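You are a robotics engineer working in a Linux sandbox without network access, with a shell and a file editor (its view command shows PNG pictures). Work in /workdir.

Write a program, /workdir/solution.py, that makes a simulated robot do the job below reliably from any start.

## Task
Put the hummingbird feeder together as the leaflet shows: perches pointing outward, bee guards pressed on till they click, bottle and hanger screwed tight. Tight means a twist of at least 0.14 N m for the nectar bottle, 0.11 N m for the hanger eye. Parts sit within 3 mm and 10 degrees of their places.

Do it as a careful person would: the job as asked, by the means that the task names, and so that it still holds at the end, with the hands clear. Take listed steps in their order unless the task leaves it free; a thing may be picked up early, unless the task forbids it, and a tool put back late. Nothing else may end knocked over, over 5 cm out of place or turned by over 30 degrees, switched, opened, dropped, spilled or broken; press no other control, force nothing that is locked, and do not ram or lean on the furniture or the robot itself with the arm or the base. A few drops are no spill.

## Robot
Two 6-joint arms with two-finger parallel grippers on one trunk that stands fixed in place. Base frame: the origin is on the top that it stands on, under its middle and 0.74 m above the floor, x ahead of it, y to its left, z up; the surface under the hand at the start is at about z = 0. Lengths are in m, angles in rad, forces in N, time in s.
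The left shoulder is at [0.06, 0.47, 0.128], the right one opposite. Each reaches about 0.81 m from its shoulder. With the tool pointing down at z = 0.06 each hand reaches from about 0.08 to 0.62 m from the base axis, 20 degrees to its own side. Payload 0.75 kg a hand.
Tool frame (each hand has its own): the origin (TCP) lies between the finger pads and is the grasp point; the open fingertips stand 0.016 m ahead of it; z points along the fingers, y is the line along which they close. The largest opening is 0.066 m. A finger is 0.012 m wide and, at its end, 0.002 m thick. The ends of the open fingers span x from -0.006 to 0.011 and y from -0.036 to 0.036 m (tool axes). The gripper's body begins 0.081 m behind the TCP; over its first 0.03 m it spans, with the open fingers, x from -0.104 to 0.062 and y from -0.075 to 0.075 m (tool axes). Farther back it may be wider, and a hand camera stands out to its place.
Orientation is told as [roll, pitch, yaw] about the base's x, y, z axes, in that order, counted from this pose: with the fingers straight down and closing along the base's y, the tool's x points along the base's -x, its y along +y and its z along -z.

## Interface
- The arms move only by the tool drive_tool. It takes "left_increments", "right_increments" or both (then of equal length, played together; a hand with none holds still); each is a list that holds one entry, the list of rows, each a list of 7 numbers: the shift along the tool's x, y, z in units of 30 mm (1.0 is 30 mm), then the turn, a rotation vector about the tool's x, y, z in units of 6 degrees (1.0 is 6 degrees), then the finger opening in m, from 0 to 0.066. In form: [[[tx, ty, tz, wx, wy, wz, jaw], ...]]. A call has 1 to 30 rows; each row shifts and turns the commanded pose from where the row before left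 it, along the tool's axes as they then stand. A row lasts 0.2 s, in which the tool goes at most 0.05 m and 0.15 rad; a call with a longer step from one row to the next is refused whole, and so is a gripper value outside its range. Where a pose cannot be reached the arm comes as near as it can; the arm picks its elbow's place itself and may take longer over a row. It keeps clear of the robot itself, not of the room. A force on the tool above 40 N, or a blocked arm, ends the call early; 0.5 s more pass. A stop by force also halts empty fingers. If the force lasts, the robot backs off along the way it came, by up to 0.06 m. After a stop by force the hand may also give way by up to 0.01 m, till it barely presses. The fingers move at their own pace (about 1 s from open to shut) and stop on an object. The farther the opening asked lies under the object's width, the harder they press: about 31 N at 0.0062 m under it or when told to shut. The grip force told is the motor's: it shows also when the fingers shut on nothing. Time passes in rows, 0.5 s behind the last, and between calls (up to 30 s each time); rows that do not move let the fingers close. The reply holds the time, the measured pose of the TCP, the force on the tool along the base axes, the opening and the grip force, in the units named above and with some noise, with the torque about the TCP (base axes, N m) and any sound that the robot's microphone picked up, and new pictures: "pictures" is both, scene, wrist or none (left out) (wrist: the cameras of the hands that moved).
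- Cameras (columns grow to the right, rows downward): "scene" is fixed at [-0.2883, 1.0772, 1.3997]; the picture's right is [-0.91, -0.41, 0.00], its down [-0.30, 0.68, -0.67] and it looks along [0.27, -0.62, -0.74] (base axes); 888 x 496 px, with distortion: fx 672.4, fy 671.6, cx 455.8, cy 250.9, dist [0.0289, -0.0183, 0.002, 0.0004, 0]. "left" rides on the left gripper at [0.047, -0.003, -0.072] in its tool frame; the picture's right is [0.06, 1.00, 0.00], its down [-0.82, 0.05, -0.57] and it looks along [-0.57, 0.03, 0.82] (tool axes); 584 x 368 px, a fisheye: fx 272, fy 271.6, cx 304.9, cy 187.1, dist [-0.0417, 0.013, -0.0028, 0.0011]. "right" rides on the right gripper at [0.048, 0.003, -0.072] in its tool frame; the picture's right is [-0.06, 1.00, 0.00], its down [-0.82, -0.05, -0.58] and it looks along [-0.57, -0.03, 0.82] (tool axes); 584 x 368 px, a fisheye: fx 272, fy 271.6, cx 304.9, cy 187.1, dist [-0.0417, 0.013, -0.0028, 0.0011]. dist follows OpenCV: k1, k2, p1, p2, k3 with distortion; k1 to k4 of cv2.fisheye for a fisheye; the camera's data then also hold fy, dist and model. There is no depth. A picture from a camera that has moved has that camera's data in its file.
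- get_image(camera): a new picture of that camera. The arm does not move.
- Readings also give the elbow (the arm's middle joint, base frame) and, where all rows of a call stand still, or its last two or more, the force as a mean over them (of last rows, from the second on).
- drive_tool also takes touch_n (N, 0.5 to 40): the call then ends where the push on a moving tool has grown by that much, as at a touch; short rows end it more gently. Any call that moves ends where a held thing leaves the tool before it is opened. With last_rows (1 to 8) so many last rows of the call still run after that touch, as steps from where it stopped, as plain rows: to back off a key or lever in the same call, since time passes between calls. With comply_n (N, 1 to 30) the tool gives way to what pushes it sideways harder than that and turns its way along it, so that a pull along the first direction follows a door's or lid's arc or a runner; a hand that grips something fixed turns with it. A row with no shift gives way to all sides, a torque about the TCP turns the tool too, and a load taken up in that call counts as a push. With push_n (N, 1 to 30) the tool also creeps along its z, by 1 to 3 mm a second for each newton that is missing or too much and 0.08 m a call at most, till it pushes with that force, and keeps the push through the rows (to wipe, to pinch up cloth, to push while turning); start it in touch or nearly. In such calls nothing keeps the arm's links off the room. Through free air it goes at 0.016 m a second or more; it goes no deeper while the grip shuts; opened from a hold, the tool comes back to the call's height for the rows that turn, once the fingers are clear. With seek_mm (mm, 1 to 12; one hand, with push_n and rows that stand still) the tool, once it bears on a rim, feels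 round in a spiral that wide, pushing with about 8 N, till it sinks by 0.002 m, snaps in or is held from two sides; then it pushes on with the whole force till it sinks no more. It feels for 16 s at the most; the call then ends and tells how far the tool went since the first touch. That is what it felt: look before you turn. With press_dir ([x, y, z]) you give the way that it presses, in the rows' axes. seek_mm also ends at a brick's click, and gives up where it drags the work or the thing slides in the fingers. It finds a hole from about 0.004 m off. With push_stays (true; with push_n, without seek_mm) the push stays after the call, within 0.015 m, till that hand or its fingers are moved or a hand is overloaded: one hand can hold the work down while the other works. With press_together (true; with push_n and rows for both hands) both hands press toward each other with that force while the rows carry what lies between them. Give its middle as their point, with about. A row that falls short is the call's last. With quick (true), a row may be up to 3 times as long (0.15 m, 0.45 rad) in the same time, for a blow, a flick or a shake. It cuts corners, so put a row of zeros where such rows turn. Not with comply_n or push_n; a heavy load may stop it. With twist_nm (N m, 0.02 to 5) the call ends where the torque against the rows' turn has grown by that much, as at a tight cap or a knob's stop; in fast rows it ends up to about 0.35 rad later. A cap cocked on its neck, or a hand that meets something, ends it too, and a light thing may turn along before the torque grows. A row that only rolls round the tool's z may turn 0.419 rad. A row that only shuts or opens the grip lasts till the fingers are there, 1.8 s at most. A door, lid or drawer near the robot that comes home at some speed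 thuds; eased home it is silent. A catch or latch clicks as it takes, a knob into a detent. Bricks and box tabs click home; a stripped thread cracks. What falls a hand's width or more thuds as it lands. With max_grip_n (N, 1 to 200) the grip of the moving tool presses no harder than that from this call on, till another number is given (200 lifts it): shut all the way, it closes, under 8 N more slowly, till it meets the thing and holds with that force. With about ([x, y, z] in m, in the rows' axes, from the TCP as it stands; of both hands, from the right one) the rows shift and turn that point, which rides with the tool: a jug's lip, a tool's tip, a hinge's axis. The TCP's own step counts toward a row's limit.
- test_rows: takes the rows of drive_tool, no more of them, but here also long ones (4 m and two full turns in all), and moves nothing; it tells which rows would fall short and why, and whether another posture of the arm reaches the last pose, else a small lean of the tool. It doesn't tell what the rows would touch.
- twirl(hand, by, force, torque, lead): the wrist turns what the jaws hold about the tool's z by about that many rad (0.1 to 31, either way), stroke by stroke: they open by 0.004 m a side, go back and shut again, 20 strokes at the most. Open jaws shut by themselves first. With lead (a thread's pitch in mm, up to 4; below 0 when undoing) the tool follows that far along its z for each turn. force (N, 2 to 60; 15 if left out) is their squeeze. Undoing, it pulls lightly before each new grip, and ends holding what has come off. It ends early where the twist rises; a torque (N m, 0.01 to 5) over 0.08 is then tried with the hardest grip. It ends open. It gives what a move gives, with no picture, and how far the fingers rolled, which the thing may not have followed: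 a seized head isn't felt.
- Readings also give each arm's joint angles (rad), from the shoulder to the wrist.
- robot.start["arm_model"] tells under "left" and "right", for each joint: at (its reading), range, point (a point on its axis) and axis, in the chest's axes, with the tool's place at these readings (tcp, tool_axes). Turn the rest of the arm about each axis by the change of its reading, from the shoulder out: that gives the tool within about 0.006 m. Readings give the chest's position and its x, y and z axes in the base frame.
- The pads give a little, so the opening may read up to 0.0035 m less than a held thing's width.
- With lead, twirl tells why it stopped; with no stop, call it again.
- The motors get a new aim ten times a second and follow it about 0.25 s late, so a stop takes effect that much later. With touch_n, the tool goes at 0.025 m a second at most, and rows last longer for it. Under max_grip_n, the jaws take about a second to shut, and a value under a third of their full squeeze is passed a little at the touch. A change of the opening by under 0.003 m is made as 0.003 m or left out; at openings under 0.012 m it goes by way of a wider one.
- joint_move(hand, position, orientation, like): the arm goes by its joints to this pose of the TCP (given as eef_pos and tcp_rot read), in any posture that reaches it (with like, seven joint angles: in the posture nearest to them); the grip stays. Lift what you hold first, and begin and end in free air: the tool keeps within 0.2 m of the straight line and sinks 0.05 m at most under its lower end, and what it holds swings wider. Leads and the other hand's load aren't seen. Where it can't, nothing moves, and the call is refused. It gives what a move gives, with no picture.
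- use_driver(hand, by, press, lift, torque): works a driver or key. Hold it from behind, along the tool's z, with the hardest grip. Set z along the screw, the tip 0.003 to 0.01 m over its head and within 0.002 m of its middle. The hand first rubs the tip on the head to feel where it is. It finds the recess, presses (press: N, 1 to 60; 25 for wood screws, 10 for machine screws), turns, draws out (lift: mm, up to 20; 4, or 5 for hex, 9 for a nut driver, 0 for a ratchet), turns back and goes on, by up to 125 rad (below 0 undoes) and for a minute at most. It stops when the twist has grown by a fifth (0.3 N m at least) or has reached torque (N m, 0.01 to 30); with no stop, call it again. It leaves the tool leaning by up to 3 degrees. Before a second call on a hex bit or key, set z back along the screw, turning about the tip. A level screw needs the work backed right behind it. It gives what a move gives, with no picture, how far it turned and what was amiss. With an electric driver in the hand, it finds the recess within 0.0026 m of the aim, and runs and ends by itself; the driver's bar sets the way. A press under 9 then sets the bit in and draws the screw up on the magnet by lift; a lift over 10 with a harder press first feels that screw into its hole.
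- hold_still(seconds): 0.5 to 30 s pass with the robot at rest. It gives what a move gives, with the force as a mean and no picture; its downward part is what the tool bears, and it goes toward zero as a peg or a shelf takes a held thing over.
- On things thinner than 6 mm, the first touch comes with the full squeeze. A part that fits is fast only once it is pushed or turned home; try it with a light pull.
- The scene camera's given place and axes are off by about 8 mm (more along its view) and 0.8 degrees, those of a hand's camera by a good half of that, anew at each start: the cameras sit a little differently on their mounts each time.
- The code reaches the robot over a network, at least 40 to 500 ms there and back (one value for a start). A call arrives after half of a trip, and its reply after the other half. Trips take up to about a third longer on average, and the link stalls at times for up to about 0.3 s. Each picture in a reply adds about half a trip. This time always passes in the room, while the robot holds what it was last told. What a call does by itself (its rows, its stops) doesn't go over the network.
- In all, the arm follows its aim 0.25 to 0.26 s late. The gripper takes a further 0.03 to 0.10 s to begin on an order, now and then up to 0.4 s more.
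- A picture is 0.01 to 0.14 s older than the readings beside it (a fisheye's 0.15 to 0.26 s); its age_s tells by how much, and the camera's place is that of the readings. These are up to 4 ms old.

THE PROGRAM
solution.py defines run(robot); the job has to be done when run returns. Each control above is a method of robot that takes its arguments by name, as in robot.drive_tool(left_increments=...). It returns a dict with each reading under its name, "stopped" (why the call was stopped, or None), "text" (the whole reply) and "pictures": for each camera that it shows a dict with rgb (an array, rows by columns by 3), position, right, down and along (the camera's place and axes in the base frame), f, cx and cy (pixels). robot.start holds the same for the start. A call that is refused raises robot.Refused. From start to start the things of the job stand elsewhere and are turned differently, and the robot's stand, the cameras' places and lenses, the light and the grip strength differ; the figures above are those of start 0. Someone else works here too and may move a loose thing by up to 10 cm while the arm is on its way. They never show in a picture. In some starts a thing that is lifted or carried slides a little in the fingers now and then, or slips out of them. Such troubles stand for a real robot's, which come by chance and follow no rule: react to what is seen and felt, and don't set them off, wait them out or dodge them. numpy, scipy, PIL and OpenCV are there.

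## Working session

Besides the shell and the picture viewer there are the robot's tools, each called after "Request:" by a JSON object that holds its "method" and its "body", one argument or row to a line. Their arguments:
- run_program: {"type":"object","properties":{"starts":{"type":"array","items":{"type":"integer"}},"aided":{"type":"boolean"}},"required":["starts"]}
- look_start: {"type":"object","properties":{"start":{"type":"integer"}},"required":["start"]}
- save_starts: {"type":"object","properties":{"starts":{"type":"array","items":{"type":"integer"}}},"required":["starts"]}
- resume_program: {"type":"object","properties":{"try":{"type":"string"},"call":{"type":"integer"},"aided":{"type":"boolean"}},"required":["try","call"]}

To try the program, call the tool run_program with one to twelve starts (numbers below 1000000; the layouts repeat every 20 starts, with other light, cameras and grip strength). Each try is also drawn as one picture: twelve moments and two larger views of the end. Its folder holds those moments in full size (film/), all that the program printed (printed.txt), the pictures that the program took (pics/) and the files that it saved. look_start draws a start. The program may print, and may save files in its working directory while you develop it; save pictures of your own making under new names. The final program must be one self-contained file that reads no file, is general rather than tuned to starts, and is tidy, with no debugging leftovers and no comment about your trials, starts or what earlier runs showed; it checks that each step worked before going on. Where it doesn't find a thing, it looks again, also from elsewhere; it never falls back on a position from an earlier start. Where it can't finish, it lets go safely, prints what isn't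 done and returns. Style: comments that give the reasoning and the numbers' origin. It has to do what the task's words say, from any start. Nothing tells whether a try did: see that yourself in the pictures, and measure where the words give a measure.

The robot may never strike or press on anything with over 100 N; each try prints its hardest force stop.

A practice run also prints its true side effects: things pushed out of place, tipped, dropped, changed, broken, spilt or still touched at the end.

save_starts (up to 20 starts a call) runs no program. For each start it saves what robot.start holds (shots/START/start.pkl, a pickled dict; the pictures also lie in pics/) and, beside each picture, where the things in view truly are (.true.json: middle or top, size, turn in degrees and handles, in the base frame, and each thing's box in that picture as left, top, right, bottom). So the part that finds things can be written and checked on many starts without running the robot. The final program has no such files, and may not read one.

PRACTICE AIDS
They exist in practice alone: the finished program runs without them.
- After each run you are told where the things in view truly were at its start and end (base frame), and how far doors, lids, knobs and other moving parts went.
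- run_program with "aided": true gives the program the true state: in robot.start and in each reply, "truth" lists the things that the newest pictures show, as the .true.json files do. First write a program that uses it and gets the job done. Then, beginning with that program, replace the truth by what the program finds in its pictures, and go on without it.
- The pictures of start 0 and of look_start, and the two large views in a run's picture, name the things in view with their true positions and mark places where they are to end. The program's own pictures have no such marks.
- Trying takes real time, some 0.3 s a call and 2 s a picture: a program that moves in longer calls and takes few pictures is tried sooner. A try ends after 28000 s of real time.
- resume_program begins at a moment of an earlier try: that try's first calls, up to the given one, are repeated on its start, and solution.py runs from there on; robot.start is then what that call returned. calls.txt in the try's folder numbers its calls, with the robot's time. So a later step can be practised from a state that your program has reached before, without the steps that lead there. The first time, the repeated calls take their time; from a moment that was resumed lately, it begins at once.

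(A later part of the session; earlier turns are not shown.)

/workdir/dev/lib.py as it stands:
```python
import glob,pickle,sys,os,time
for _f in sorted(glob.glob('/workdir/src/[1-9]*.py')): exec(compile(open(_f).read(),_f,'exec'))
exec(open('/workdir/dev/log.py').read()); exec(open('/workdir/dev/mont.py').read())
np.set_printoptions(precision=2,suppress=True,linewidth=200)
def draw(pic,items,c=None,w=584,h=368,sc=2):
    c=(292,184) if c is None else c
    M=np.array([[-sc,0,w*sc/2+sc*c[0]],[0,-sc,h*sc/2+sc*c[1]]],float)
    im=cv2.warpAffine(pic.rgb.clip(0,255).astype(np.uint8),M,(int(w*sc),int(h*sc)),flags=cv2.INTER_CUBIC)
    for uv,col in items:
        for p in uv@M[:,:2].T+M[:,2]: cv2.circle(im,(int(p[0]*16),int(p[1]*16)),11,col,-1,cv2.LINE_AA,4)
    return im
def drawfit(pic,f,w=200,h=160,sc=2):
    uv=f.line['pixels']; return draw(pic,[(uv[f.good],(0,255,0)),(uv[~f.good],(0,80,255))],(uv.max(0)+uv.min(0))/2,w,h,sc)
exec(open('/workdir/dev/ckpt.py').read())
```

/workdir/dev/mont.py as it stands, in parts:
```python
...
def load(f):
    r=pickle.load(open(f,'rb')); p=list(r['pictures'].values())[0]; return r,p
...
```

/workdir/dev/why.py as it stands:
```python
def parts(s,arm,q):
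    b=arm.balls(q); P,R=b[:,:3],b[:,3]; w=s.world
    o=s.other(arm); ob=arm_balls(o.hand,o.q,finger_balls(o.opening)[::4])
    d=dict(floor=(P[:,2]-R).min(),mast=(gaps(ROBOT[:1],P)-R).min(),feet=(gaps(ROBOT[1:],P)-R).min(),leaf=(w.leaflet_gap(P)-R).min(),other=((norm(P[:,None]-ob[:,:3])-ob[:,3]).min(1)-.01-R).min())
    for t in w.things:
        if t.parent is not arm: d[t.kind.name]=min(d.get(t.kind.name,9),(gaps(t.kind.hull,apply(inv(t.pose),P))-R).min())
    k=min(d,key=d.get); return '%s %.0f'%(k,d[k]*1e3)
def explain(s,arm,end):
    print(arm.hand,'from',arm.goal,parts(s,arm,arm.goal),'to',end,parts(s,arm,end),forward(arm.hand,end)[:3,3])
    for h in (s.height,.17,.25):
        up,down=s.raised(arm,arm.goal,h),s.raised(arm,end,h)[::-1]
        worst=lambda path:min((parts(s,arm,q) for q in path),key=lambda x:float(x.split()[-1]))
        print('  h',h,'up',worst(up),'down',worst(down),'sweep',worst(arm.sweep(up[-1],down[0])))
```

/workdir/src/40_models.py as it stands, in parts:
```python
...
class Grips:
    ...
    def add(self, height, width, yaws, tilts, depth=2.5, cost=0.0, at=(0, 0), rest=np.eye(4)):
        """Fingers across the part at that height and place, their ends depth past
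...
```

```bash
cd /workdir && cat src/30_vision.py; ls runs/027_start43 runs/027_start43/film runs/026_start43 | head -120
```

```text
# ---------------------------------------------------------------------------
# Vision: a thing's pose is found by fitting the outline of its model to the
# edges in a hand camera's picture.
# ---------------------------------------------------------------------------

WOOD = np.array([197.0, 163.0, 106.0])


# How much a colour is that of a part: about 0 for the wood, 1 for the part.

def red(c):
    return (c[..., 0] - 2 * c[..., 1] + c[..., 2]) / (c.sum(-1) + 30) / 0.28


def yellow(c):
    """Deeper than the wood or, where glare makes it as pale, less orange."""
    r, g, b = np.moveaxis(c, -1, 0)
    return np.maximum(((np.minimum(r, g) - b) / (r + g + b + 30) - 0.12) / 0.15,
                      np.minimum((g - b - 0.66 * (r - b)) / 18, (r - b - 30) / 50))


def white(c):
    return np.minimum((c[..., 2] / (c.sum(-1) + 1) - 0.228) / 0.085, (c[..., 1] - 50) / 60)


def green(c):
    return ((c[..., 1] - c[..., 0]) / (c.sum(-1) + 30) + 0.06) / 0.19


def black(c):
    return (125 - c.max(-1)) / 75 - np.maximum(np.maximum(green(c) - 0.2, red(c)) - 0.3, 0)


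def wood(c):
    """The table top, also in shadow."""
    return 1 - np.max([red(c), yellow(c), white(c), green(c), black(c)], 0)


def shade(c):
    """Wood in deep shadow, as in the drying block's hole."""
    return np.minimum((155 - c[..., 1]) / 90, (c[..., 0] - c[..., 2]) / (c.sum(-1) + 30) / 0.2) - np.maximum(
        np.maximum(red(c), yellow(c)) - 0.45, 0) * 3


def any_colour(c):
    return np.ones(c.shape[:-1])


class Picture:
    """A fisheye picture and its lens."""

    def __init__(self, data):
        # Exposure and colour cast differ from camera to camera, so the picture
        # is scaled till the table top, its commonest warm colour, reads WOOD.
        rgb = data["rgb"].astype(np.float32)
        r, g, b = np.moveaxis(rgb[::3, ::3], 2, 0)
        warm = (r > 1.03 * g) & (r < 1.45 * g) & (b < 0.78 * g) & (b > 0.45 * g) & (g > 45)
        level = np.percentile(rgb[::3, ::3][warm], 60, axis=0) if warm.sum() > 500 else WOOD
        self.rgb = (rgb * WOOD / level).astype(np.float32)
        self.size = np.array(self.rgb.shape[1::-1])
        self.focal = np.array([data["f"], data["fy"]])
        self.centre = np.array([data["cx"], data["cy"]])
        self.dist = np.array(data["dist"])
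        self.masks = {}

    def stretch(self, angle):
        return 1 + angle ** 2 * np.polyval(self.dist[3::-1], angle ** 2)

    def project(self, points):
        radius = np.hypot(points[..., 0], points[..., 1]) + 1e-12
        angle = np.arctan2(radius, points[..., 2])
        scale = angle * self.stretch(angle) / radius
        return points[..., :2] * scale[..., None] * self.focal + self.centre

    def rays(self, pixels):
        flat = (np.asarray(pixels, float) - self.centre) / self.focal
        angle = radius = norm(flat) + 1e-12
        for _ in range(5):
            angle = radius / self.stretch(angle)
        return np.concatenate([flat * (np.sin(angle) / radius)[..., None],
                               np.cos(angle)[..., None]], -1)

    def inside(self, pixels, margin=4):
        """Within the frame and the lens's image circle (about 283 px)."""
        return (((pixels > margin) & (pixels < self.size - 1 - margin)).all(-1)
                & (norm(pixels - self.centre) < 268 - margin))

    def pick(self, layer, pixels):
        """The values of a picture-sized array at the nearest pixels."""
        column, row = np.moveaxis(np.clip(np.round(pixels), 0, self.size - 1).astype(int), -1, 0)
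        return layer[row, column]

    def mask(self, colour):
        if colour not in self.masks:
            self.masks[colour] = colour(cv2.GaussianBlur(self.rgb, (0, 0), 0.7)) > 0.5
        return self.masks[colour]

    def sample(self, pixels):
        pixels = pixels.astype(np.float32)
        return cv2.remap(self.rgb, pixels[..., 0], pixels[..., 1], cv2.INTER_CUBIC,
                         borderMode=cv2.BORDER_REPLICATE)

    def edges(self, pixels, normals, reach):
        """The four strongest colour edges along each normal within reach:
        their offsets, strengths, and the colours just inside and outside."""
        steps = np.arange(-reach - 3, reach + 3.01, 0.5)
        line = pixels[:, None] + normals[:, None] * steps[:, None]
        along = (normals[:, ::-1] * [1, -1])[:, None]
        colour = sum(self.sample(line + k * along) for k in (-1, 0, 1)) / 3
        # Green counts most: it is the sharpest and least noisy channel.
        slope = norm(gaussian_filter1d(colour, 1.3, axis=1, order=1) * [1.4, 2.0, 1.2])
        core = slope[:, 6:-6]
        peaks = np.where((core > slope[:, 5:-7]) & (core >= slope[:, 7:-5]) & (core > 2.5), core, 0)
        i, j = np.arange(len(pixels))[:, None], np.argsort(-peaks, 1)[:, :4]
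        strength, j = peaks[i, j], j + 6
        a, b, c = slope[i, j - 1], slope[i, j], slope[i, j + 1]
        offset = steps[j] + 0.25 * (a - c) / np.minimum(a - 2 * b + c, -1e-6)
        return offset, strength, colour[i, j - 4], colour[i, j + 4]


def skin(rings, colour=None):
    """A solid from rings of points (rings x points x 3): its vertices, its
    four-cornered faces, and its edges with the faces on their two sides."""
    count, n = rings.shape[:2]
    i, j = (a.ravel() for a in np.meshgrid(np.arange(count - 1), np.arange(n), indexing="ij"))
    faces = np.stack([i * n + j, i * n + (j + 1) % n, (i + 1) * n + (j + 1) % n, (i + 1) * n + j], 1)
    lengthwise = np.stack([faces[:, 0], faces[:, 3], i * n + j, i * n + (j - 1) % n], 1)
    around = np.stack([faces[:, 0], faces[:, 1], i * n + j, (i - 1) * n + j], 1)[i > 0]
    return rings.reshape(-1, 3), faces, np.vstack([lengthwise, around]), colour


def lathe(profile, n, colour=None, T=np.eye(4), scale=(1, 1)):
    """A solid of revolution from (radius, height) pairs in mm, which run
    outward, upward and inward. With n = 4 the radius is a box's half width."""
    radius, height = np.array(profile, float).T[..., None] * MM
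    angle = (np.arange(n) + 0.5) * 2 * np.pi / n
    radius = radius * (np.sqrt(2) if n == 4 else 1 + (np.pi / n) ** 2 / 3)
    rings = np.stack([radius * np.cos(angle) * scale[0], radius * np.sin(angle) * scale[1],
                      height * np.ones(n)], -1)
    return skin(apply(T, rings), colour)


class Mesh:
    def __init__(self, solids):
        self.colours = [solid[3] for solid in solids]
        first_vertex = np.cumsum([0] + [len(solid[0]) for solid in solids])
        first_face = np.cumsum([0] + [len(solid[1]) for solid in solids])
        self.vertices = np.vstack([solid[0] for solid in solids])
        self.faces = np.vstack([solid[1] + v for solid, v in zip(solids, first_vertex)])
        self.edges = np.vstack([solid[2] + [v, v, f, f]
                                for solid, v, f in zip(solids, first_vertex, first_face)])
        self.solid_of = np.repeat(np.arange(len(solids)), np.diff(first_face))
        # A solid without a colour hides what is behind it, but shows no edges.
        self.coloured = np.array([colour is not None for colour in self.colours])[self.solid_of]
        corners = self.vertices[self.faces]
        normals = np.cross(corners[:, 2] - corners[:, 0], corners[:, 3] - corners[:, 1])
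        self.normals = normals / (norm(normals)[:, None] + 1e-18)
        self.middles = corners.mean(1)
        a, b = self.edges[:, 2], self.edges[:, 3]
        self.crease = (self.normals[a] * self.normals[b]).sum(1) < 0.6
        self.convex = ((self.middles[b] - self.middles[a]) * (self.normals[b] - self.normals[a])).sum(1) > 0

    def scatter(self, count):
        """Points spread evenly over the surface, and the solid of each."""
        a, b, c, d = self.vertices[self.faces].transpose(1, 0, 2)
        area = norm(np.cross(c - a, d - b))
        dice = np.random.default_rng(0)
        k = dice.choice(len(area), count, p=area / area.sum())
        u, v = dice.random((2, count, 1))
        return (1 - v) * ((1 - u) * a[k] + u * b[k]) + v * ((1 - u) * d[k] + u * c[k]), self.solid_of[k]

    def depth(self, T, rays, among=True):
        """Distance along each ray to the mesh at T (camera frame), or to some
        of its faces; inf for a miss."""
        vertices, normals = apply(T, self.vertices), self.normals @ T[:3, :3].T
        plane = (normals * apply(T, self.middles)).sum(1)
        facing = np.nonzero(among & (plane < 0) & (vertices[self.faces][..., 2].min(1) > 0.002))[0]
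        flat = (vertices[:, :2] / np.maximum(vertices[:, 2:], 1e-4))[self.faces[facing]]
        low, high, aim = flat.min(1), flat.max(1), rays[:, :2] / rays[:, 2:]
        i, j = np.nonzero((aim[:, :1] >= low[:, 0]) & (aim[:, :1] <= high[:, 0])
                          & (aim[:, 1:] >= low[:, 1]) & (aim[:, 1:] <= high[:, 1]))
        a = flat[j] - aim[i, None]
        b = np.roll(a, -1, 1)
        hit = (a[..., 0] * b[..., 1] - a[..., 1] * b[..., 0] <= 1e-12).all(1)
        i, face = i[hit], facing[j[hit]]
        depth = np.full(len(rays), np.inf)
        np.minimum.at(depth, i, plane[face] / (normals[face] * rays[i]).sum(1))
        return depth

    def outline(self, picture, T, covers=(), spacing=2.5):
        """Points on the visible contours and creases of the mesh at T. covers
        lists (mesh, pose) of what may stand in front, all in the camera frame."""
        front = ((inv(T)[:3, 3] - self.middles) * self.normals).sum(1) > 0
        one, other = front[self.edges[:, 2]], front[self.edges[:, 3]]
        edge = np.nonzero(((one != other) & self.convex) | (one & other & self.crease))[0]
        A, B = (apply(T, self.vertices[self.edges[edge, k]]) for k in (0, 1))
        length = norm(picture.project(A) - picture.project(B)) * (np.minimum(A[:, 2], B[:, 2]) > 0.01)
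        total = np.cumsum(length)
        at = np.arange(spacing / 2, length.sum() - 1e-6, spacing)
        k = np.searchsorted(total, at)
        share = (1 - (total[k] - at) / length[k])[:, None]
        edge, points = edge[k], A[k] + share * (B[k] - A[k])
        face = np.where(one[edge], self.edges[edge, 2], self.edges[edge, 3])
        pixels = picture.project(points)
        tangent = picture.project(points + 0.01 * (B[k] - A[k])) - pixels
        normals = tangent[:, ::-1] * [1, -1] / norm(tangent)[:, None]
        inward = picture.project(points + 0.05 * (apply(T, self.middles[face]) - points)) - pixels
        normals *= np.where((inward * normals).sum(1) > 0, -1, 1)[:, None]
        distance = norm(points)
        seen = picture.inside(pixels) & (self.depth(T, points / distance[:, None]) > distance - 1.2 * MM)
        seen &= self.coloured[face]
        for mesh, pose in covers:
            for side in (-3, 3):
                seen[seen] = (mesh.depth(pose, picture.rays((pixels + side * normals)[seen]))
                              > distance[seen] - 0.5 * MM)
        contour = one[edge] != other[edge]
        beside = picture.rays(pixels + normals)
        outer = contour & (self.depth(T, beside, self.coloured) >= self.depth(T, beside, ~self.coloured))
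        found = dict(points=apply(inv(T), points), pixels=pixels, normals=normals, contour=contour,
                     outer=outer, solid=self.solid_of[face], edge=edge, share=share)
        return {name: values[seen] for name, values in found.items()}

    def matches(self, picture, line, reach):
        """The picture's edges near each outline point; those whose colours
        cannot belong to the thing get strength 0."""
        offset, strength, inner, outer = picture.edges(line["pixels"], line["normals"], reach)
        fits = np.zeros(offset.shape, bool)
        for colour in set(self.colours) - {None}:
            own = np.isin(line["solid"], [k for k, c in enumerate(self.colours) if c is colour])
            a, b = colour(inner[own]), colour(outer[own])
            fits[own] = np.where(line["outer"][own, None], (a > 0.35) & ((a > b + 0.15) | (colour is any_colour)),
                                 np.maximum(a, b) > 0.35)
        if reach < 5:
            fits &= strength > 0.3 * strength.max(1, keepdims=True)
        return np.where(fits, offset, 1e3), strength * fits


class Fit:
    """A pose in the camera frame, refined on the picture's edges.

    spread gives the standard deviations of the guess as a twist in the frame
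    axes, which is told in the thing's own; reaches are the distances in
    pixels over which edges are sought, round by round."""

    def __init__(self, mesh, picture, guess, spread, covers=(), reaches=(6, 4, 2.5, 2), axes=np.eye(4)):
        self.pose, self.count, self.share, self.inner = guess, 0, 0.0, 0.0
        change = np.kron(np.eye(2), axes[:3, :3])
        change[3:, :3] = np.cross(axes[:3, 3], axes[:3, :3].T).T
        prior = change @ np.diag(1 / np.square(spread)) @ change.T
        self.information = np.zeros((6, 6))
        for reach in reaches:
            line = mesh.outline(picture, self.pose, covers)
            if len(line["pixels"]) < 8:
                return
            offset, strength = mesh.matches(picture, line, reach)
            if reach > 4.5 and line["outer"].sum() > 25:
                # From afar only the outer contour tells by its colours which edge is which.
                strength = strength * line["outer"][:, None]
            every = np.arange(len(offset))
            for _ in range(4):
                points = apply(self.pose, line["points"])
                moved = [((picture.project(points + step) - line["pixels"]) * line["normals"]).sum(1)
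                         for step in np.r_[np.zeros((1, 3)), 1e-5 * np.eye(3)]]
                slope = (np.array(moved[1:]) - moved[0]).T / 1e-5 @ self.pose[:3, :3]
                J = np.c_[slope, np.cross(line["points"], slope)]
                miss = moved[0][:, None] - offset
                nearest = np.abs(miss).argmin(1)
                miss = miss[every, nearest]
                weight = (np.minimum(strength[every, nearest] / 15, 1)
                          / (1 + (miss / max(0.5, reach / 3)) ** 2) ** 2)
                self.information = J.T @ (J * weight[:, None])
                pull = J.T @ (weight * miss) + prior @ untwist(inv(guess) @ self.pose)
                self.pose = self.pose @ twist(-np.linalg.solve(self.information + prior, pull))
        self.line, self.good = line, np.abs(miss) < 0.9
        self.count = int(self.good[line["outer"]].sum())
        # The shares of the outer contour and of the inner lines that lie on edges.
        self.share = self.count / max(line["outer"].sum(), 1)
        self.inner = self.good[~line["outer"]].sum() / max((~line["outer"]).sum(), 1)
runs/026_start43:
calls.txt
dumps.pkl
film.png
log.txt
printed.txt
s087_start.pkl
s157_set_up_basin.pkl
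s178_add_flower.pkl
s197_add_flower.pkl
s246_add_flower.pkl
s287_add_flower.pkl
s325_add_guard.pkl
s366_add_guard.pkl
s394_add_guard.pkl
s428_add_guard.pkl
s451_add_perch.pkl
s480_add_perch.pkl
s499_add_perch.pkl
s518_add_perch.pkl
s545_add_bottle.pkl
s605_tighten_bottle.pkl
s627_add_moat.pkl
s678_add_eye.pkl
s865_tighten_eye.pkl
s871_inspect.pkl
snaps
solution.py
t207.pkl
t257.pkl

runs/027_start43:
calls.txt
film
film.png
log.txt
pics
printed.txt
solution.py

runs/027_start43/film:
00_0s.png
01_52s.png
02_105s.png
03_191s.png
04_309s.png
05_479s.png
06_736s.png
07_911s.png
08_1124s.png
09_1385s.png
10_1710s.png
11_1947s.png
```

View /workdir/runs/027_start43/film/10_1710s.png

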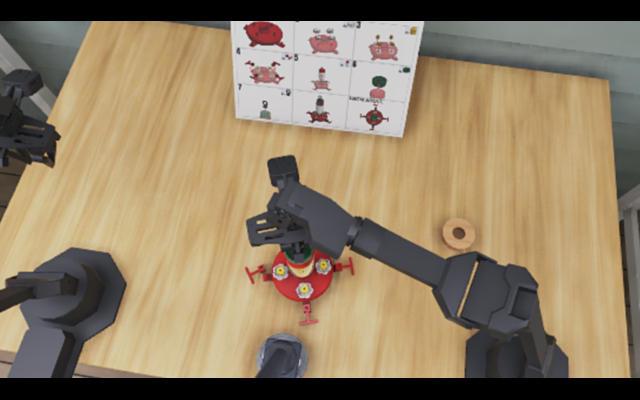

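```bash
cd /workdir && grep -n "STEP\|TROUBLE" runs/026_start43/log.txt | tail -12; awk '/STEP tighten_eye/,0' runs/026_start43/log.txt | cut -c1-170 | grep -v "roll" | head -80
```

```text
225:STEP add_guard 879.5
247:STEP add_guard 937.5
273:STEP add_perch 1007.5
292:STEP add_perch 1058.5
314:STEP add_perch 1123.9
330:STEP add_perch 1169.3
346:STEP add_bottle 1214.0
359:STEP tighten_bottle 1281.1
396:STEP add_moat 1406.9
411:STEP add_eye 1460.0
443:STEP tighten_eye 1577.9
534:STEP inspect 1957.7
STEP tighten_eye 1577.9
  see hanger eye share 0.78 0.59 n 80 tries 7 z 191.5 tilt [-4. -4.] d [-0.1 -0.7 -1.3] 147
  regrip 0.0058 33.1 [ 1.082 -0.806 32.397]
  reached 0.00
  see hanger eye share 0.77 0.57 n 79 tries 8 z 190.3 tilt [4. 4.] d [ 1.5 -0.1 -0.5] 148
  regrip 0.0058 32.9 [ 1.277 -0.182 33.534]
  reached 0.00
  see hanger eye share 0.77 0.74 n 90 tries 8 z 190.8 tilt [-0.  6.] d [ 2.7  2.  -3. ] 149
  regrip 0.0058 33.6 [ 2.542 -0.87  32.992]
  reached 0.00
  see hanger eye share 0.79 0.66 n 81 tries 1 z 189.2 tilt [4. 6.] d [ 0.5 -0.3 -0.7] 150
  regrip 0.0058 33.0 [ 0.951 -1.034 33.701]
  reached 0.00
  see hanger eye share 0.79 0.60 n 81 tries 1 z 189.3 tilt [-2. -5.] d [1.7 0.2 1. ] 151
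  regrip 0.0058 32.8 [ 0.862 -1.381 32.41 ]
  reached 0.00
  see hanger eye share 0.78 0.66 n 82 tries 2 z 189.0 tilt [6. 1.] d [ 2.2 -0.8 -0.5] 152
  regrip 0.0058 33.1 [ 1.136 -1.27  31.651]
  reached 0.00
  see hanger eye share 0.77 0.62 n 92 tries 8 z 189.1 tilt [-3.  0.] d [ 1.3 -0.7  0.7] 153
  regrip 0.0058 32.9 [ 1.233 -0.751 31.994]
  reached 0.00
  see hanger eye share 0.79 0.58 n 79 tries 8 z 187.7 tilt [4. 3.] d [ 1.4 -0.5 -0.7] 154
  regrip 0.0058 33.0 [ 1.693 -0.647 32.448]
  reached 0.00
  see hanger eye share 0.80 0.66 n 82 tries 1 z 187.7 tilt [-5. -1.] d [ 1.3 -1.1  0.8] 155
  regrip 0.0058 32.9 [ 0.847 -2.618 31.906]
  reached 0.00
  see hanger eye share 0.70 0.45 n 73 tries 8 z 187.5 tilt [4. 1.] d [ 3.3 -0.5 -0. ] 156
  regrip 0.0058 32.4 [ 1.369 -0.655 31.563]
  reached 0.00
  see hanger eye share 0.80 0.61 n 82 tries 6 z 186.2 tilt [-4. -4.] d [ 0.9 -1.2 -0.8] 157
  regrip 0.0058 32.7 [ 1.171 -1.061 32.583]
  reached 0.25
  see hanger eye share 0.75 0.77 n 72 tries 5 z 186.0 tilt [-3. -6.] d [ 1.2  0.6 -0.3] 158
  tight at [ 0.52   0.149 25.456]
SAVED s865_tighten_eye 1957.7
STEP inspect 1957.7
review right True [180.407 -16.118   1.284] 159
review left True [180.339 -15.246  -0.709] 160
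SAVED s871_inspect 1975.3
```

```bash
cd /workdir && awk '/STEP add_moat/,0' runs/026_start43/log.txt | grep "roll" | cut -c1-140 | awk 'NR%3==0' | head -50; python3 -c "
import cv2
ims=[cv2.resize(cv2.imread('runs/027_start43/film/'+n)[200:380,200:400],None,fx=3,fy=3,interpolation=cv2.INTER_CUBIC) for n in ('09_1385s.png','10_1710s.png','11_1947s.png')]
import numpy as np
cv2.imwrite('pics/a.png',np.hstack(ims))"
```

```text
    roll -0.88 z 212.2 tq 0.12 fz 5 w 19.5 (190 -6 213 126) (190 -6 23 -69)
    roll 1.01 z 212.5 tq 0.13 fz 6 w 19.2 (189 -7 213 18) (189 -6 23 -69)
    roll 2.80 z 211.5 tq 0.10 fz 2 w 19.2 (189 -5 213 -84) (189 -5 23 -70)
    roll 1.53 z 222.8 tq 0.10 fz 14 w 5.8 (188 -6 213 167) (188 -6 23 -70)
    roll 0.29 z 223.2 tq 0.07 fz 4 w 5.8 (188 -7 212 58) (188 -7 23 -71)
    roll 2.18 z 223.0 tq 0.11 fz 14 w 5.8 (188 -7 212 -50) (188 -7 23 -71)
    roll 0.91 z 222.8 tq 0.10 fz 11 w 5.4 (189 -6 212 -157) (189 -6 23 -73)
    roll 2.80 z 222.9 tq 0.13 fz 10 w 5.4 (189 -5 211 94) (189 -6 23 -73)
    roll 1.56 z 221.8 tq 0.08 fz 12 w 5.8 (188 -6 211 -14) (188 -6 23 -73)
    roll 0.29 z 221.5 tq 0.09 fz 5 w 5.8 (186 -6 211 -121) (186 -6 23 -73)
    roll 2.18 z 221.3 tq 0.13 fz 14 w 5.8 (186 -6 210 130) (186 -6 23 -73)
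    roll 0.92 z 220.7 tq 0.09 fz 5 w 5.8 (185 -8 210 23) (185 -8 23 -74)
    roll 2.80 z 220.1 tq 0.13 fz 5 w 5.8 (185 -8 210 -85) (185 -8 23 -74)
    roll 1.53 z 221.1 tq 0.13 fz 10 w 5.8 (185 -8 210 167) (185 -8 23 -73)
    roll 0.28 z 219.9 tq 0.08 fz 8 w 5.8 (184 -9 209 59) (184 -8 23 -74)
    roll 2.17 z 219.3 tq 0.12 fz 10 w 5.8 (184 -9 209 -49) (184 -9 23 -74)
    roll 0.93 z 219.8 tq 0.08 fz 11 w 5.8 (182 -10 209 -158) (182 -9 23 -74)
    roll 2.80 z 219.0 tq 0.09 fz 10 w 5.8 (182 -10 208 95) (182 -10 23 -74)
    roll 1.53 z 219.1 tq 0.10 fz 15 w 5.8 (182 -10 208 -12) (182 -10 23 -74)
    roll 0.29 z 218.8 tq 0.18 fz 11 w 5.8 (181 -12 208 -120) (181 -12 23 -74)
    roll 1.06 z 218.9 tq 0.38 fz 9 w 5.8 (179 -14 208 -162) (179 -14 23 -96)
```

View /workdir/pics/a.png

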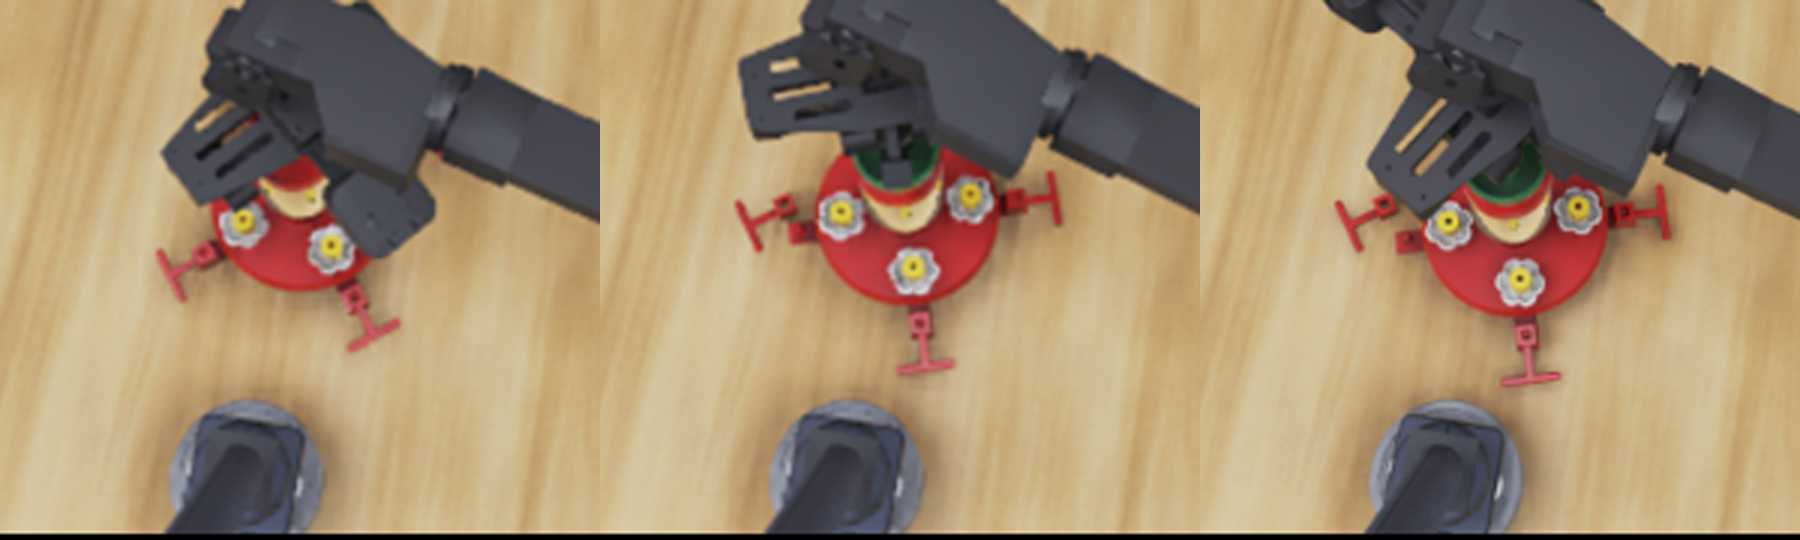

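```bash
cd /workdir && grep -h "short by" runs/*/log.txt runs/*/printed.txt | cut -c1-330 | sort | uniq | awk 'NR%3==0' | head -24; cat src/10_geometry.py | head -40; cat dev/mock.py
```

```text
   text: 1044.4 left hand out of reach, approached as far as the arm can: row 22 (row 22: the arm would meet the robot's body; short by 0.005 m and 0.0 rad)
   text: 1456.0 right hand out of reach, approached as far as the arm can: row 13 (row 13: the arm would meet the robot's body; short by 0.006 m and 0.0 rad)
   text: 825.2 left hand out of reach, approached as far as the arm can: row 18 (row 18: the arm would meet the robot's body; short by 0.016 m and 0.07 rad) | stops so far: 1
   text: 920.8 left hand out of reach, approached as far as the arm can: row 14 (row 14: the arm would meet the robot's body; short by 0.006 m and 0.0 rad)
STOP None ["left hand out of reach, approached as far as the arm can: row 4 (row 4: the arm would meet the robot's body; short by 0.013 m and 0.0 rad)"]
STOP left None left hand out of reach, approached as far as the arm can: row 1 (row 1: the arm would meet the robot's body; short by 0.005 m and 0.0 rad)
STOP left None left hand out of reach, approached as far as the arm can: row 13 (row 13: the arm would meet the robot's body; short by 0.024 m and 0.052 rad) | stops so far: 1
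STOP left None left hand out of reach, approached as far as the arm can: row 15 (row 15: the arm would meet the robot's body; short by 0.003 m and 0.0 rad)
STOP left None left hand out of reach, approached as far as the arm can: row 16 (row 16: the arm would meet the robot's body; short by 0.014 m and 0.0 rad)
STOP right None right hand out of reach, approached as far as the arm can: row 13 (row 13: the arm would meet the robot's body; short by 0.006 m and 0.0 rad)
import collections
import contextlib
import itertools

import cv2
import numpy as np
from scipy.ndimage import gaussian_filter1d, minimum_filter1d, uniform_filter
from scipy.spatial.transform import Rotation

MM = 1e-3
DEG = np.pi / 180
HANDS = ("left", "right")


class Trouble(Exception):
    """A step did not work; the caller tries again or gives up."""


# ---------------------------------------------------------------------------
# Poses are 4 x 4 matrices; a twist is a shift followed by a rotation vector.
# ---------------------------------------------------------------------------

def frame(R=None, p=None):
    T = np.eye(4)
    if R is not None:
        T[:3, :3] = R
    if p is not None:
        T[:3, 3] = p
    return T


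def shift(x=0.0, y=0.0, z=0.0):
    return frame(p=(x, y, z))


def turn(axis, angle):
    """Rotation about the axis 'x', 'y' or 'z'."""
    i, j = {"x": (1, 2), "y": (2, 0), "z": (0, 1)}[axis]
    T = np.eye(4)
    T[i, i] = T[j, j] = np.cos(angle)
# planning-level mock: perfect arms, perfect sight. usage: mock.py seeds...   (seed<20: that layout; else mixed layouts with a mover)
exec(open('/workdir/dev/lib.py').read())
import json, traceback
exec(open('/workdir/dev/why.py').read())
LOG=open(os.devnull,'w')
def snap(*a,**k): return 0
def save(*a,**k): pass
def dump(*a,**k): pass
View.traced=lambda *a:1.
def tr(*a): return ''
def truth_of(*a): return ''
NAMES={'feeder basin':BASIN,'feeder flower':FLOWER,'feeder perch':PERCH,'ant moat':MOAT,'bee guard':GUARD,'nectar bottle':BOTTLE,'hanger eye':EYE}
def layout(n):
    T={}
    for f in glob.glob(f'/workdir/shots/{n}/pics/*.true.json'):
        d=json.load(open(f))
        for t in (d if isinstance(d,list) else d['things']): T[(t['name'],tuple(t['centre']))]=t
    return [(NAMES[t['name']],np.array(t['centre'][:2]),(t['yaw']+{'nectar bottle':96,'hanger eye':-90}.get(t['name'],0))*DEG) for t in T.values()]
def pose_of(kind,xy,yaw):
    rest=kind.rests[0]; return on_table(*xy,yaw)@frame(p=-apply(rest,kind.middle)*[1,1,0])@rest
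def apart(kind,P,things,gap=0.025):
    a=apply(P,kind.cloud[::8])[:,:2]
    return gaps(ROBOT,np.c_[a,np.full(len(a),.005)]).min()>-0.005 and all(norm(a[:,None]-apply(t.pose,t.kind.cloud[::8])[:,:2]).min()>gap and norm(apply(P,kind.middle)[:2]-t.middle[:2])>0.04+0.06*(BASIN in (kind,t.kind)) for t in things)
class Refused(Exception): pass
class Fake:
    Refused=Refused
    def __init__(s,n):
        s.start=pickle.load(open(f'/workdir/shots/{n%20}/start.pkl','rb')); s.t=0; s.state={k:v for k,v in s.start.items() if k.startswith(HANDS)}
    def reply(s): return dict(s.state,time_s=s.t,stopped=None,text='',pictures=dict(left=None,right=None))
PIC=None
class FFit:
    def __init__(s,P): s.place,s.share,s.inner,s.count,s.pose=P,1.,1.,100,P
def v_init(s,arm,data): s.hand,s.calibration,s.picture,s.read,s.fingers,s.opening=arm.hand,arm.calibration,PIC,arm.read,fingers_mesh(arm.opening),arm.opening
View.__init__=v_init
View.fit=lambda s,kind,guess,*a,**k: FFit(guess)
View.locate=lambda s,*a,**k: FFit(TRUE[0].pose)
Arm.command_for=lambda s,q:q
def follow(s,path,look=False,rest=0):
    if np.isnan(path).any(): raise Trouble(f"the {s.hand} arm cannot reach there")
    R=s.robot; w=S.world
    for q in path:
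        s.goal=q
        if len(path)>1 and S.surveyed:
            g=w.clearance(s,arm_balls(s.hand,q,np.zeros((0,4))))
            if g<WORST[0]: WORST[:]=[g,traceback.extract_stack()[-2].name+'/'+STEP[0]+' '+s.hand+' '+parts(S,s,q)+' '+str(q)+str(forward(s.hand,q)[:3,3])]
    R.t+=0.2*(len(path)+max(rest,5*look))+0.8
    op=s.opening; g=0
    if s.jaw<op-2*MM and rest==2 and not len(path) and traceback.extract_stack()[-3].name in ('take','regrip'): op=(s.jaw or -3.9*MM)+SQUEEZE-1.5*MM; g=30
    elif s.gripping and s.jaw<op: g=30
    else: op=s.jaw
    R.state.update({s.hand+'_joint angles':np.insert(s.goal,2,0),s.hand+'_opening':op,s.hand+'_grip_force':g})
    s.note(R.reply())
    return View(s,None) if look else None
Arm.follow=follow
def anchor(s): s.robot.t+=1
Arm.anchor=anchor
ASKED=[0,0]
def permits(s,path):
    balls=np.concatenate([s.balls(q,WIDEST) for q in path])
    if (gaps(ROBOT[1:],balls[:,:3])-balls[:,3]).min()>0.045: return True
    ASKED[0]+=1; s.robot.t+=.4
    balls=np.concatenate([arm_balls(s.hand,q,finger_balls(WIDEST))[:-7] for q in path])
    cyl=np.array([(SHOULDER[h][0]+.0114,SHOULDER[h][1],.0786,-1,.0524) for h in HANDS])
    ok=(gaps(cyl,balls[:,:3])-.0308-balls[:,3]).min()>0
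    ASKED[1]+=not ok
    return ok
Arm.permits=permits
def update(w,view):
    d=norm(CELLS-view.camera[:3,3]); w.seen|=view.sees(CELLS.reshape(-1,3)).reshape(d.shape)&(d<0.36)
    if not w.things: w.things=list(TRUE); w.basin=TRUE[0]; w.leaflet=np.array([[LEAF[1]-.21,LEAF[1]+.21],[LEAF[0]]*2])
    if MOVER and S.surveyed and traceback.extract_stack()[-2].name=='take' and RNG.random()<0.12:
        t=min([t for t in w.things if t.parent is None and t.kind is not BLOCK],key=lambda t:norm(t.middle-view.tool[:3,3]))
        for _ in range(20):
            a=RNG.random()*7; P=frame(p=t.middle+RNG.uniform(.04,.1)*np.r_[np.cos(a),np.sin(a),0])@turn('z',RNG.normal()*.5)@frame(p=-t.middle)@t.pose
            m=apply(P,t.kind.middle)
            if apart(t.kind,P,[o for o in w.things if o is not t]) and 0.05<m[0]<0.68 and abs(m[1])<0.58 and min(norm(m[:2]-SHOULDER[h][:2]) for h in HANDS)<.72 and w.leaflet_gap(apply(P,t.kind.cloud)).min()>.01 and not (t.kind is BASIN and w.mounted(FLOWER)): t.local=P; break
    for t in w.things: t.view=view
World.update=update
Scout.spot_basin=lambda s,view:(TRUE[0].middle,(1,1))
def cal_add(c,hand,read,fit): c.places=[np.r_[TRUE[0].pose[:2,3],heading(TRUE[0].pose)]]
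Calibration.add=cal_add
Assembler.measure=lambda s,t,v:True
Assembler.seated=lambda s,*a:True
World.absent=lambda *a:False
def ph(s,arm,p): arm.clicks+=RNG.random()<0.6
Assembler.press_home=ph
_stroke=Assembler.stroke
def stroke(s,arm,thing,*a,**k):
    _stroke(s,arm,thing,*a,**k); th=THREADS[thing.kind]
    thing.local=shift(z=max(th.home-thing.local[2,3],-th.pitch*1.5))@thing.local
    return 1.0*(thing.local[2,3]<th.home+1e-4)
Assembler.stroke=stroke
COUNT=collections.Counter(); STEP=['']
def log(*a,end=''):
    if a[0]=='STEP': STEP[0]=a[1]
    if a[0]=='hover': COSTS.append(float(a[3][5:]))
    if a[0]=='  put': COUNT[STEP[0]]+=1
    if a[0]=='TROUBLE' and not isinstance(a[1],Trouble): print(a[1])
    if VERB: print(*a)
VERB=os.environ.get('V')
def setup(n):
    global RNG,TRUE,MOVER,LEAF,PIC,S,WORST,COSTS
    RNG=np.random.default_rng(n); MOVER=n>=20; TRUE=[]; WORST=[9,'']; COSTS=[]; COUNT.clear(); TROUBLES.clear(); ASKED[:]=0,0
    order=lambda L:sorted(L,key=lambda t:KINDS.index(t[0]))
    for k,(kind,xy,yaw) in enumerate(order(layout(n%20))):
        for _ in range(300):
            if n>=20: kind,xy,yaw=order(layout(RNG.integers(20)))[k]; xy=xy+RNG.normal(size=2)*.01; yaw=RNG.random()*7
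            P=pose_of(kind,xy,yaw)
            if n<20 or apart(kind,P,TRUE): break
        TRUE.append(Thing(kind,P))
    for _ in range(300):
        P=on_table(RNG.uniform(.27,.34),RNG.uniform(-.5,-.28),0)
        if apart(BLOCK,P,TRUE): TRUE.append(Thing(BLOCK,P)); break
    xmax=max(apply(t.pose,t.kind.cloud)[:,0].max() for t in TRUE if -.36<t.middle[1]<.36)
    LEAF=(max(RNG.uniform(.57,.62),xmax+.025),RNG.uniform(-.09,.09))
    R=Fake(n); PIC=Picture(R.start['pictures']['left']); S=Assembler(R); return S
def go(n):
    t0=time.time(); S=setup(n); print(n,end=': ')
    try: S.work()
    except Exception as e: print('GIVE UP',STEP[0],end=' ')
    S.withdraw()
    print(S.undone() or 'ok','sim %d cpu %d'%(S.robot.t,time.time()-t0),'puts',{k[4:]:v for k,v in COUNT.items()},'maxcost %.0f'%max(COSTS+[0]),'asked',ASKED,'body gap %.0f %s'%(WORST[0]*1e3,WORST[1]) if WORST[0]<0.002 else '',flush=True)
if __name__=='__main__':
    for n in sys.argv[1:]: go(int(n))
```

```bash
cd /workdir && ls runs | tr '\n' ' '; grep -l "test_rows" dev/*.py; for f in runs/024*/ runs/025*/; do ls $f; done; python3 - <<'E'
import pickle,glob
for f in glob.glob('/workdir/runs/02[45]*/*.pkl'):
    try:
        d=pickle.load(open(f,'rb'))
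        if isinstance(d,list):
            print(f,len(d)); 
            seen=set()
            for x in d:
                t=[y for y in x if isinstance(y,str) and len(y)>20]
                if t:
                    import re
                    k=re.sub(r'[\d.]+','#',t[0])
                    if k not in seen: seen.add(k); print(t[0][:500])
    except Exception as e: print(f,e)
E
```

```text
002_start0 003_start0 004_start7 005_start11 006_start11 006_start14 006_start2 006_start37 007_start11 007_start14 008_start12 008_start14 008_start18 008_start4 009_start1 009_start5 010_start1 010_start5 011_start1 012_start1 013_start1 014_start1 015_start1 016_start1 017_start1 018_start1 019_start20 019_start21 019_start22 019_start23 019_start24 019_start25 019_start26 019_start27 019_start28 019_start29 020_start21 020_start24 021_start30 021_start31 021_start32 021_start33 021_start34 021_start35 021_start36 021_start37 021_start38 021_start39 022_start34 023_start33 024_start33 025_start33 026_start40 026_start41 026_start42 026_start43 026_start44 026_start47 026_start50 026_start52 026_start53 026_start58 027_start43 dev/x1.py
calls.txt
film.png
log.txt
printed.txt
solution.py
calls.txt
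film.png
log.txt
printed.txt
solution.py
```

```bash
cd /workdir && head -c 1800 runs/024_start33/log.txt; echo; head -c 1000 runs/025_start33/log.txt; echo; cat runs/024_start33/printed.txt | head -c 1500; grep -n -B3 -A6 "no way to take" runs/026_start52/log.txt | cut -c1-200 | head -60
```

```text
Traceback (most recent call last):
  File "solution.py", line 2311, in run
    s = Scout(robot)
  File "solution.py", line 1255, in __init__
    self.robot, self.calibration = robot, Calibration(robot.start)
                                          ~~~~~~~~~~~^^^^^^^^^^^^^
  File "solution.py", line 661, in __init__
    data = start["pictures"][hand]
           ~~~~~~~~~~~~~~~~~^^^^^^
KeyError: 'left'
270-SAVED s421_add_perch 1014.0
271-STEP add_perch 1014.0
272-hover perch left cost 3.1 q [ 0.35 -0.49  2.62 -0.18  1.07  2.01] True 87
273:TROUBLE no way to take the perch 1024.2
274-SAVED t423 1024.2
275-review left True [205.331 -22.047   1.55 ] 88
276-STEP add_perch 1034.1
277-hover perch left cost 1.1 q [ 0.42 -0.13  2.3  -0.    0.97 -0.26] True 89
278-  at grip share 0.97 off [ 0.016 -0.221 -0.435] lag [ 0.697  0.058 -0.375] z -0.5 90
279-  grip 0.0129 30.2
--
300-SAVED s462_add_perch 1121.4
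301-STEP add_perch 1121.4
302-hover perch left cost 3.1 q [ 0.35 -0.49  2.62 -0.18  1.08  2.02] True 99
303:TROUBLE no way to take the perch 1129.5
304-SAVED t464 1129.5
305-review left True [204.795 -21.811   1.099] 100
306-STEP add_perch 1139.5
307-hover perch left cost 0.4 q [ 1.42  0.15  1.95 -0.    1.04  0.91] True 101
308-  at grip share 0.99 off [ 0.286  0.135 -0.295] lag [ 0.292  0.21  -0.106] z -0.9 102
309-  grip 0.0129 30.5
--
330-SAVED s498_add_perch 1214.1
331-STEP add_perch 1214.1
332-hover perch left cost 3.2 q [ 0.35 -0.49  2.62 -0.18  1.08  2.02] True 111
333:TROUBLE no way to take the perch 1223.6
334-SAVED t500 1223.6
335-review left True [203.434 -22.494   1.125] 112
336-STEP add_perch 1232.6
337-hover perch left cost 4.9 q [ 0.12 -0.37  2.52  0.03  1.16  0.11] True 113
338-  at grip share 1.00 off [-1.082 -0.117 -0.003] lag [-0.46   0.18   0.372] z -0.3 114
339-  grip 0.0129 30.2
```

```bash
cd /workdir && grep -h "seated perch" runs/026*/log.txt | cut -c1-120 | head -40; ls runs/*/s*_inspect.pkl
```

```text
  seated perch share 0.89 0.86 n 119 [ 0.191 -0.378 -0.531] [-0.3  7.4 -0.1] 87
  seated perch share 0.97 0.90 n 114 [-0.069 -0.126  0.6  ] [-0.2  7.4 -0.3] 97
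  seated perch share 0.83 0.91 n 95 [-0.335  0.083 -0.669] [-0.5  7.3 -0.6] 104
  seated perch share 0.95 0.80 n 102 [ 1.133  0.037 -1.448] [-0.4  7.4 -0.3] 118
  seated perch share 0.72 0.87 n 105 [-0.248  0.35  -0.791] [-0.5  6.7  0. ] 101
  seated perch share 0.78 0.79 n 121 [-0.696  0.055 -1.665] [ 1.   4.7 -0.1] 110
  seated perch share 0.77 0.84 n 122 [-0.256 -0.096 -0.43 ] [-0.7  6.1 -0. ] 121
  seated perch share 0.95 0.85 n 107 [ 0.976 -2.478 -1.063] [ 0.3  3.3 -4.8] 133
  seated perch share 0.86 0.76 n 115 [-0.607 -0.244 -1.937] [ 2.7  5.  -0.2] 97
  seated perch share 0.67 0.84 n 99 [-0.219  0.117 -0.451] [-0.3  8.2 -0. ] 106
  seated perch share 0.91 0.80 n 105 [ 0.142 -0.316 -0.685] [ 0.   8.3 -0.3] 113
  seated perch share 0.95 0.86 n 104 [ 0.791 -1.705 -0.95 ] [ 0.   5.1 -1.2] 120
  seated perch share 0.75 0.78 n 112 [-0.156 -0.165 -0.132] [ 1.3  5.8 -0.2] 76
  seated perch share 0.83 0.67 n 120 [-0.406 -0.393 -1.247] [ 0.3  5.4 -0. ] 84
  seated perch share 0.90 0.82 n 103 [ 0.23   0.586 -0.769] [ 0.1  7.7 -0.3] 91
  seated perch share 0.81 0.87 n 123 [-0.539 -0.401 -0.702] [ 0.1  6.5 -0. ] 106
  seated perch share 0.74 0.83 n 107 [-0.207  0.38  -0.267] [-0.1  7.9  0. ] 86
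  seated perch share 0.90 0.90 n 98 [ 0.215  0.239 -0.719] [-0.2  6.1  0.2] 98
  seated perch share 0.84 0.78 n 116 [-0.501 -0.12  -1.837] [-0.1  3.9  0.1] 110
  seated perch share 0.94 0.89 n 90 [ 1.025  0.129 -1.262] [ 0.1  7.1 -0. ] 124
  seated perch share 0.77 0.71 n 116 [-0.166  0.216 -0.214] [-2.1  7.2  0.3] 93
  seated perch share 0.74 0.84 n 102 [-0.413 -0.39  -0.691] [0.  6.6 0. ] 105
  seated perch share 0.76 0.78 n 112 [-0.298  0.153 -0.592] [ 0.4  5.2 -0.2] 114
  seated perch share 0.96 0.85 n 96 [ 0.496 -0.255 -0.299] [0.6 7.6 0.3] 129
  seated perch share 0.95 0.87 n 126 [ 0.145 -0.565 -0.715] [-0.2  6.5 -0. ] 91
  seated perch share 0.74 0.82 n 96 [-0.029 -0.01   0.287] [-0.4  7.4 -0.1] 100
  seated perch share 0.86 0.68 n 115 [-0.56  -0.38  -2.085] [ 0.8  0.9 -0.1] 108
  seated perch share 0.87 0.88 n 123 [-0.816 -0.346 -1.998] [-0.2  5.1  0.1] 124
runs/021_start30/s859_inspect.pkl
runs/021_start31/s914_inspect.pkl
runs/021_start36/s829_inspect.pkl
runs/021_start38/s766_inspect.pkl
runs/021_start39/s949_inspect.pkl
runs/026_start40/s896_inspect.pkl
runs/026_start41/s967_inspect.pkl
runs/026_start43/s871_inspect.pkl
runs/026_start44/s791_inspect.pkl
runs/026_start52/s889_inspect.pkl
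runs/026_start58/s926_inspect.pkl
```

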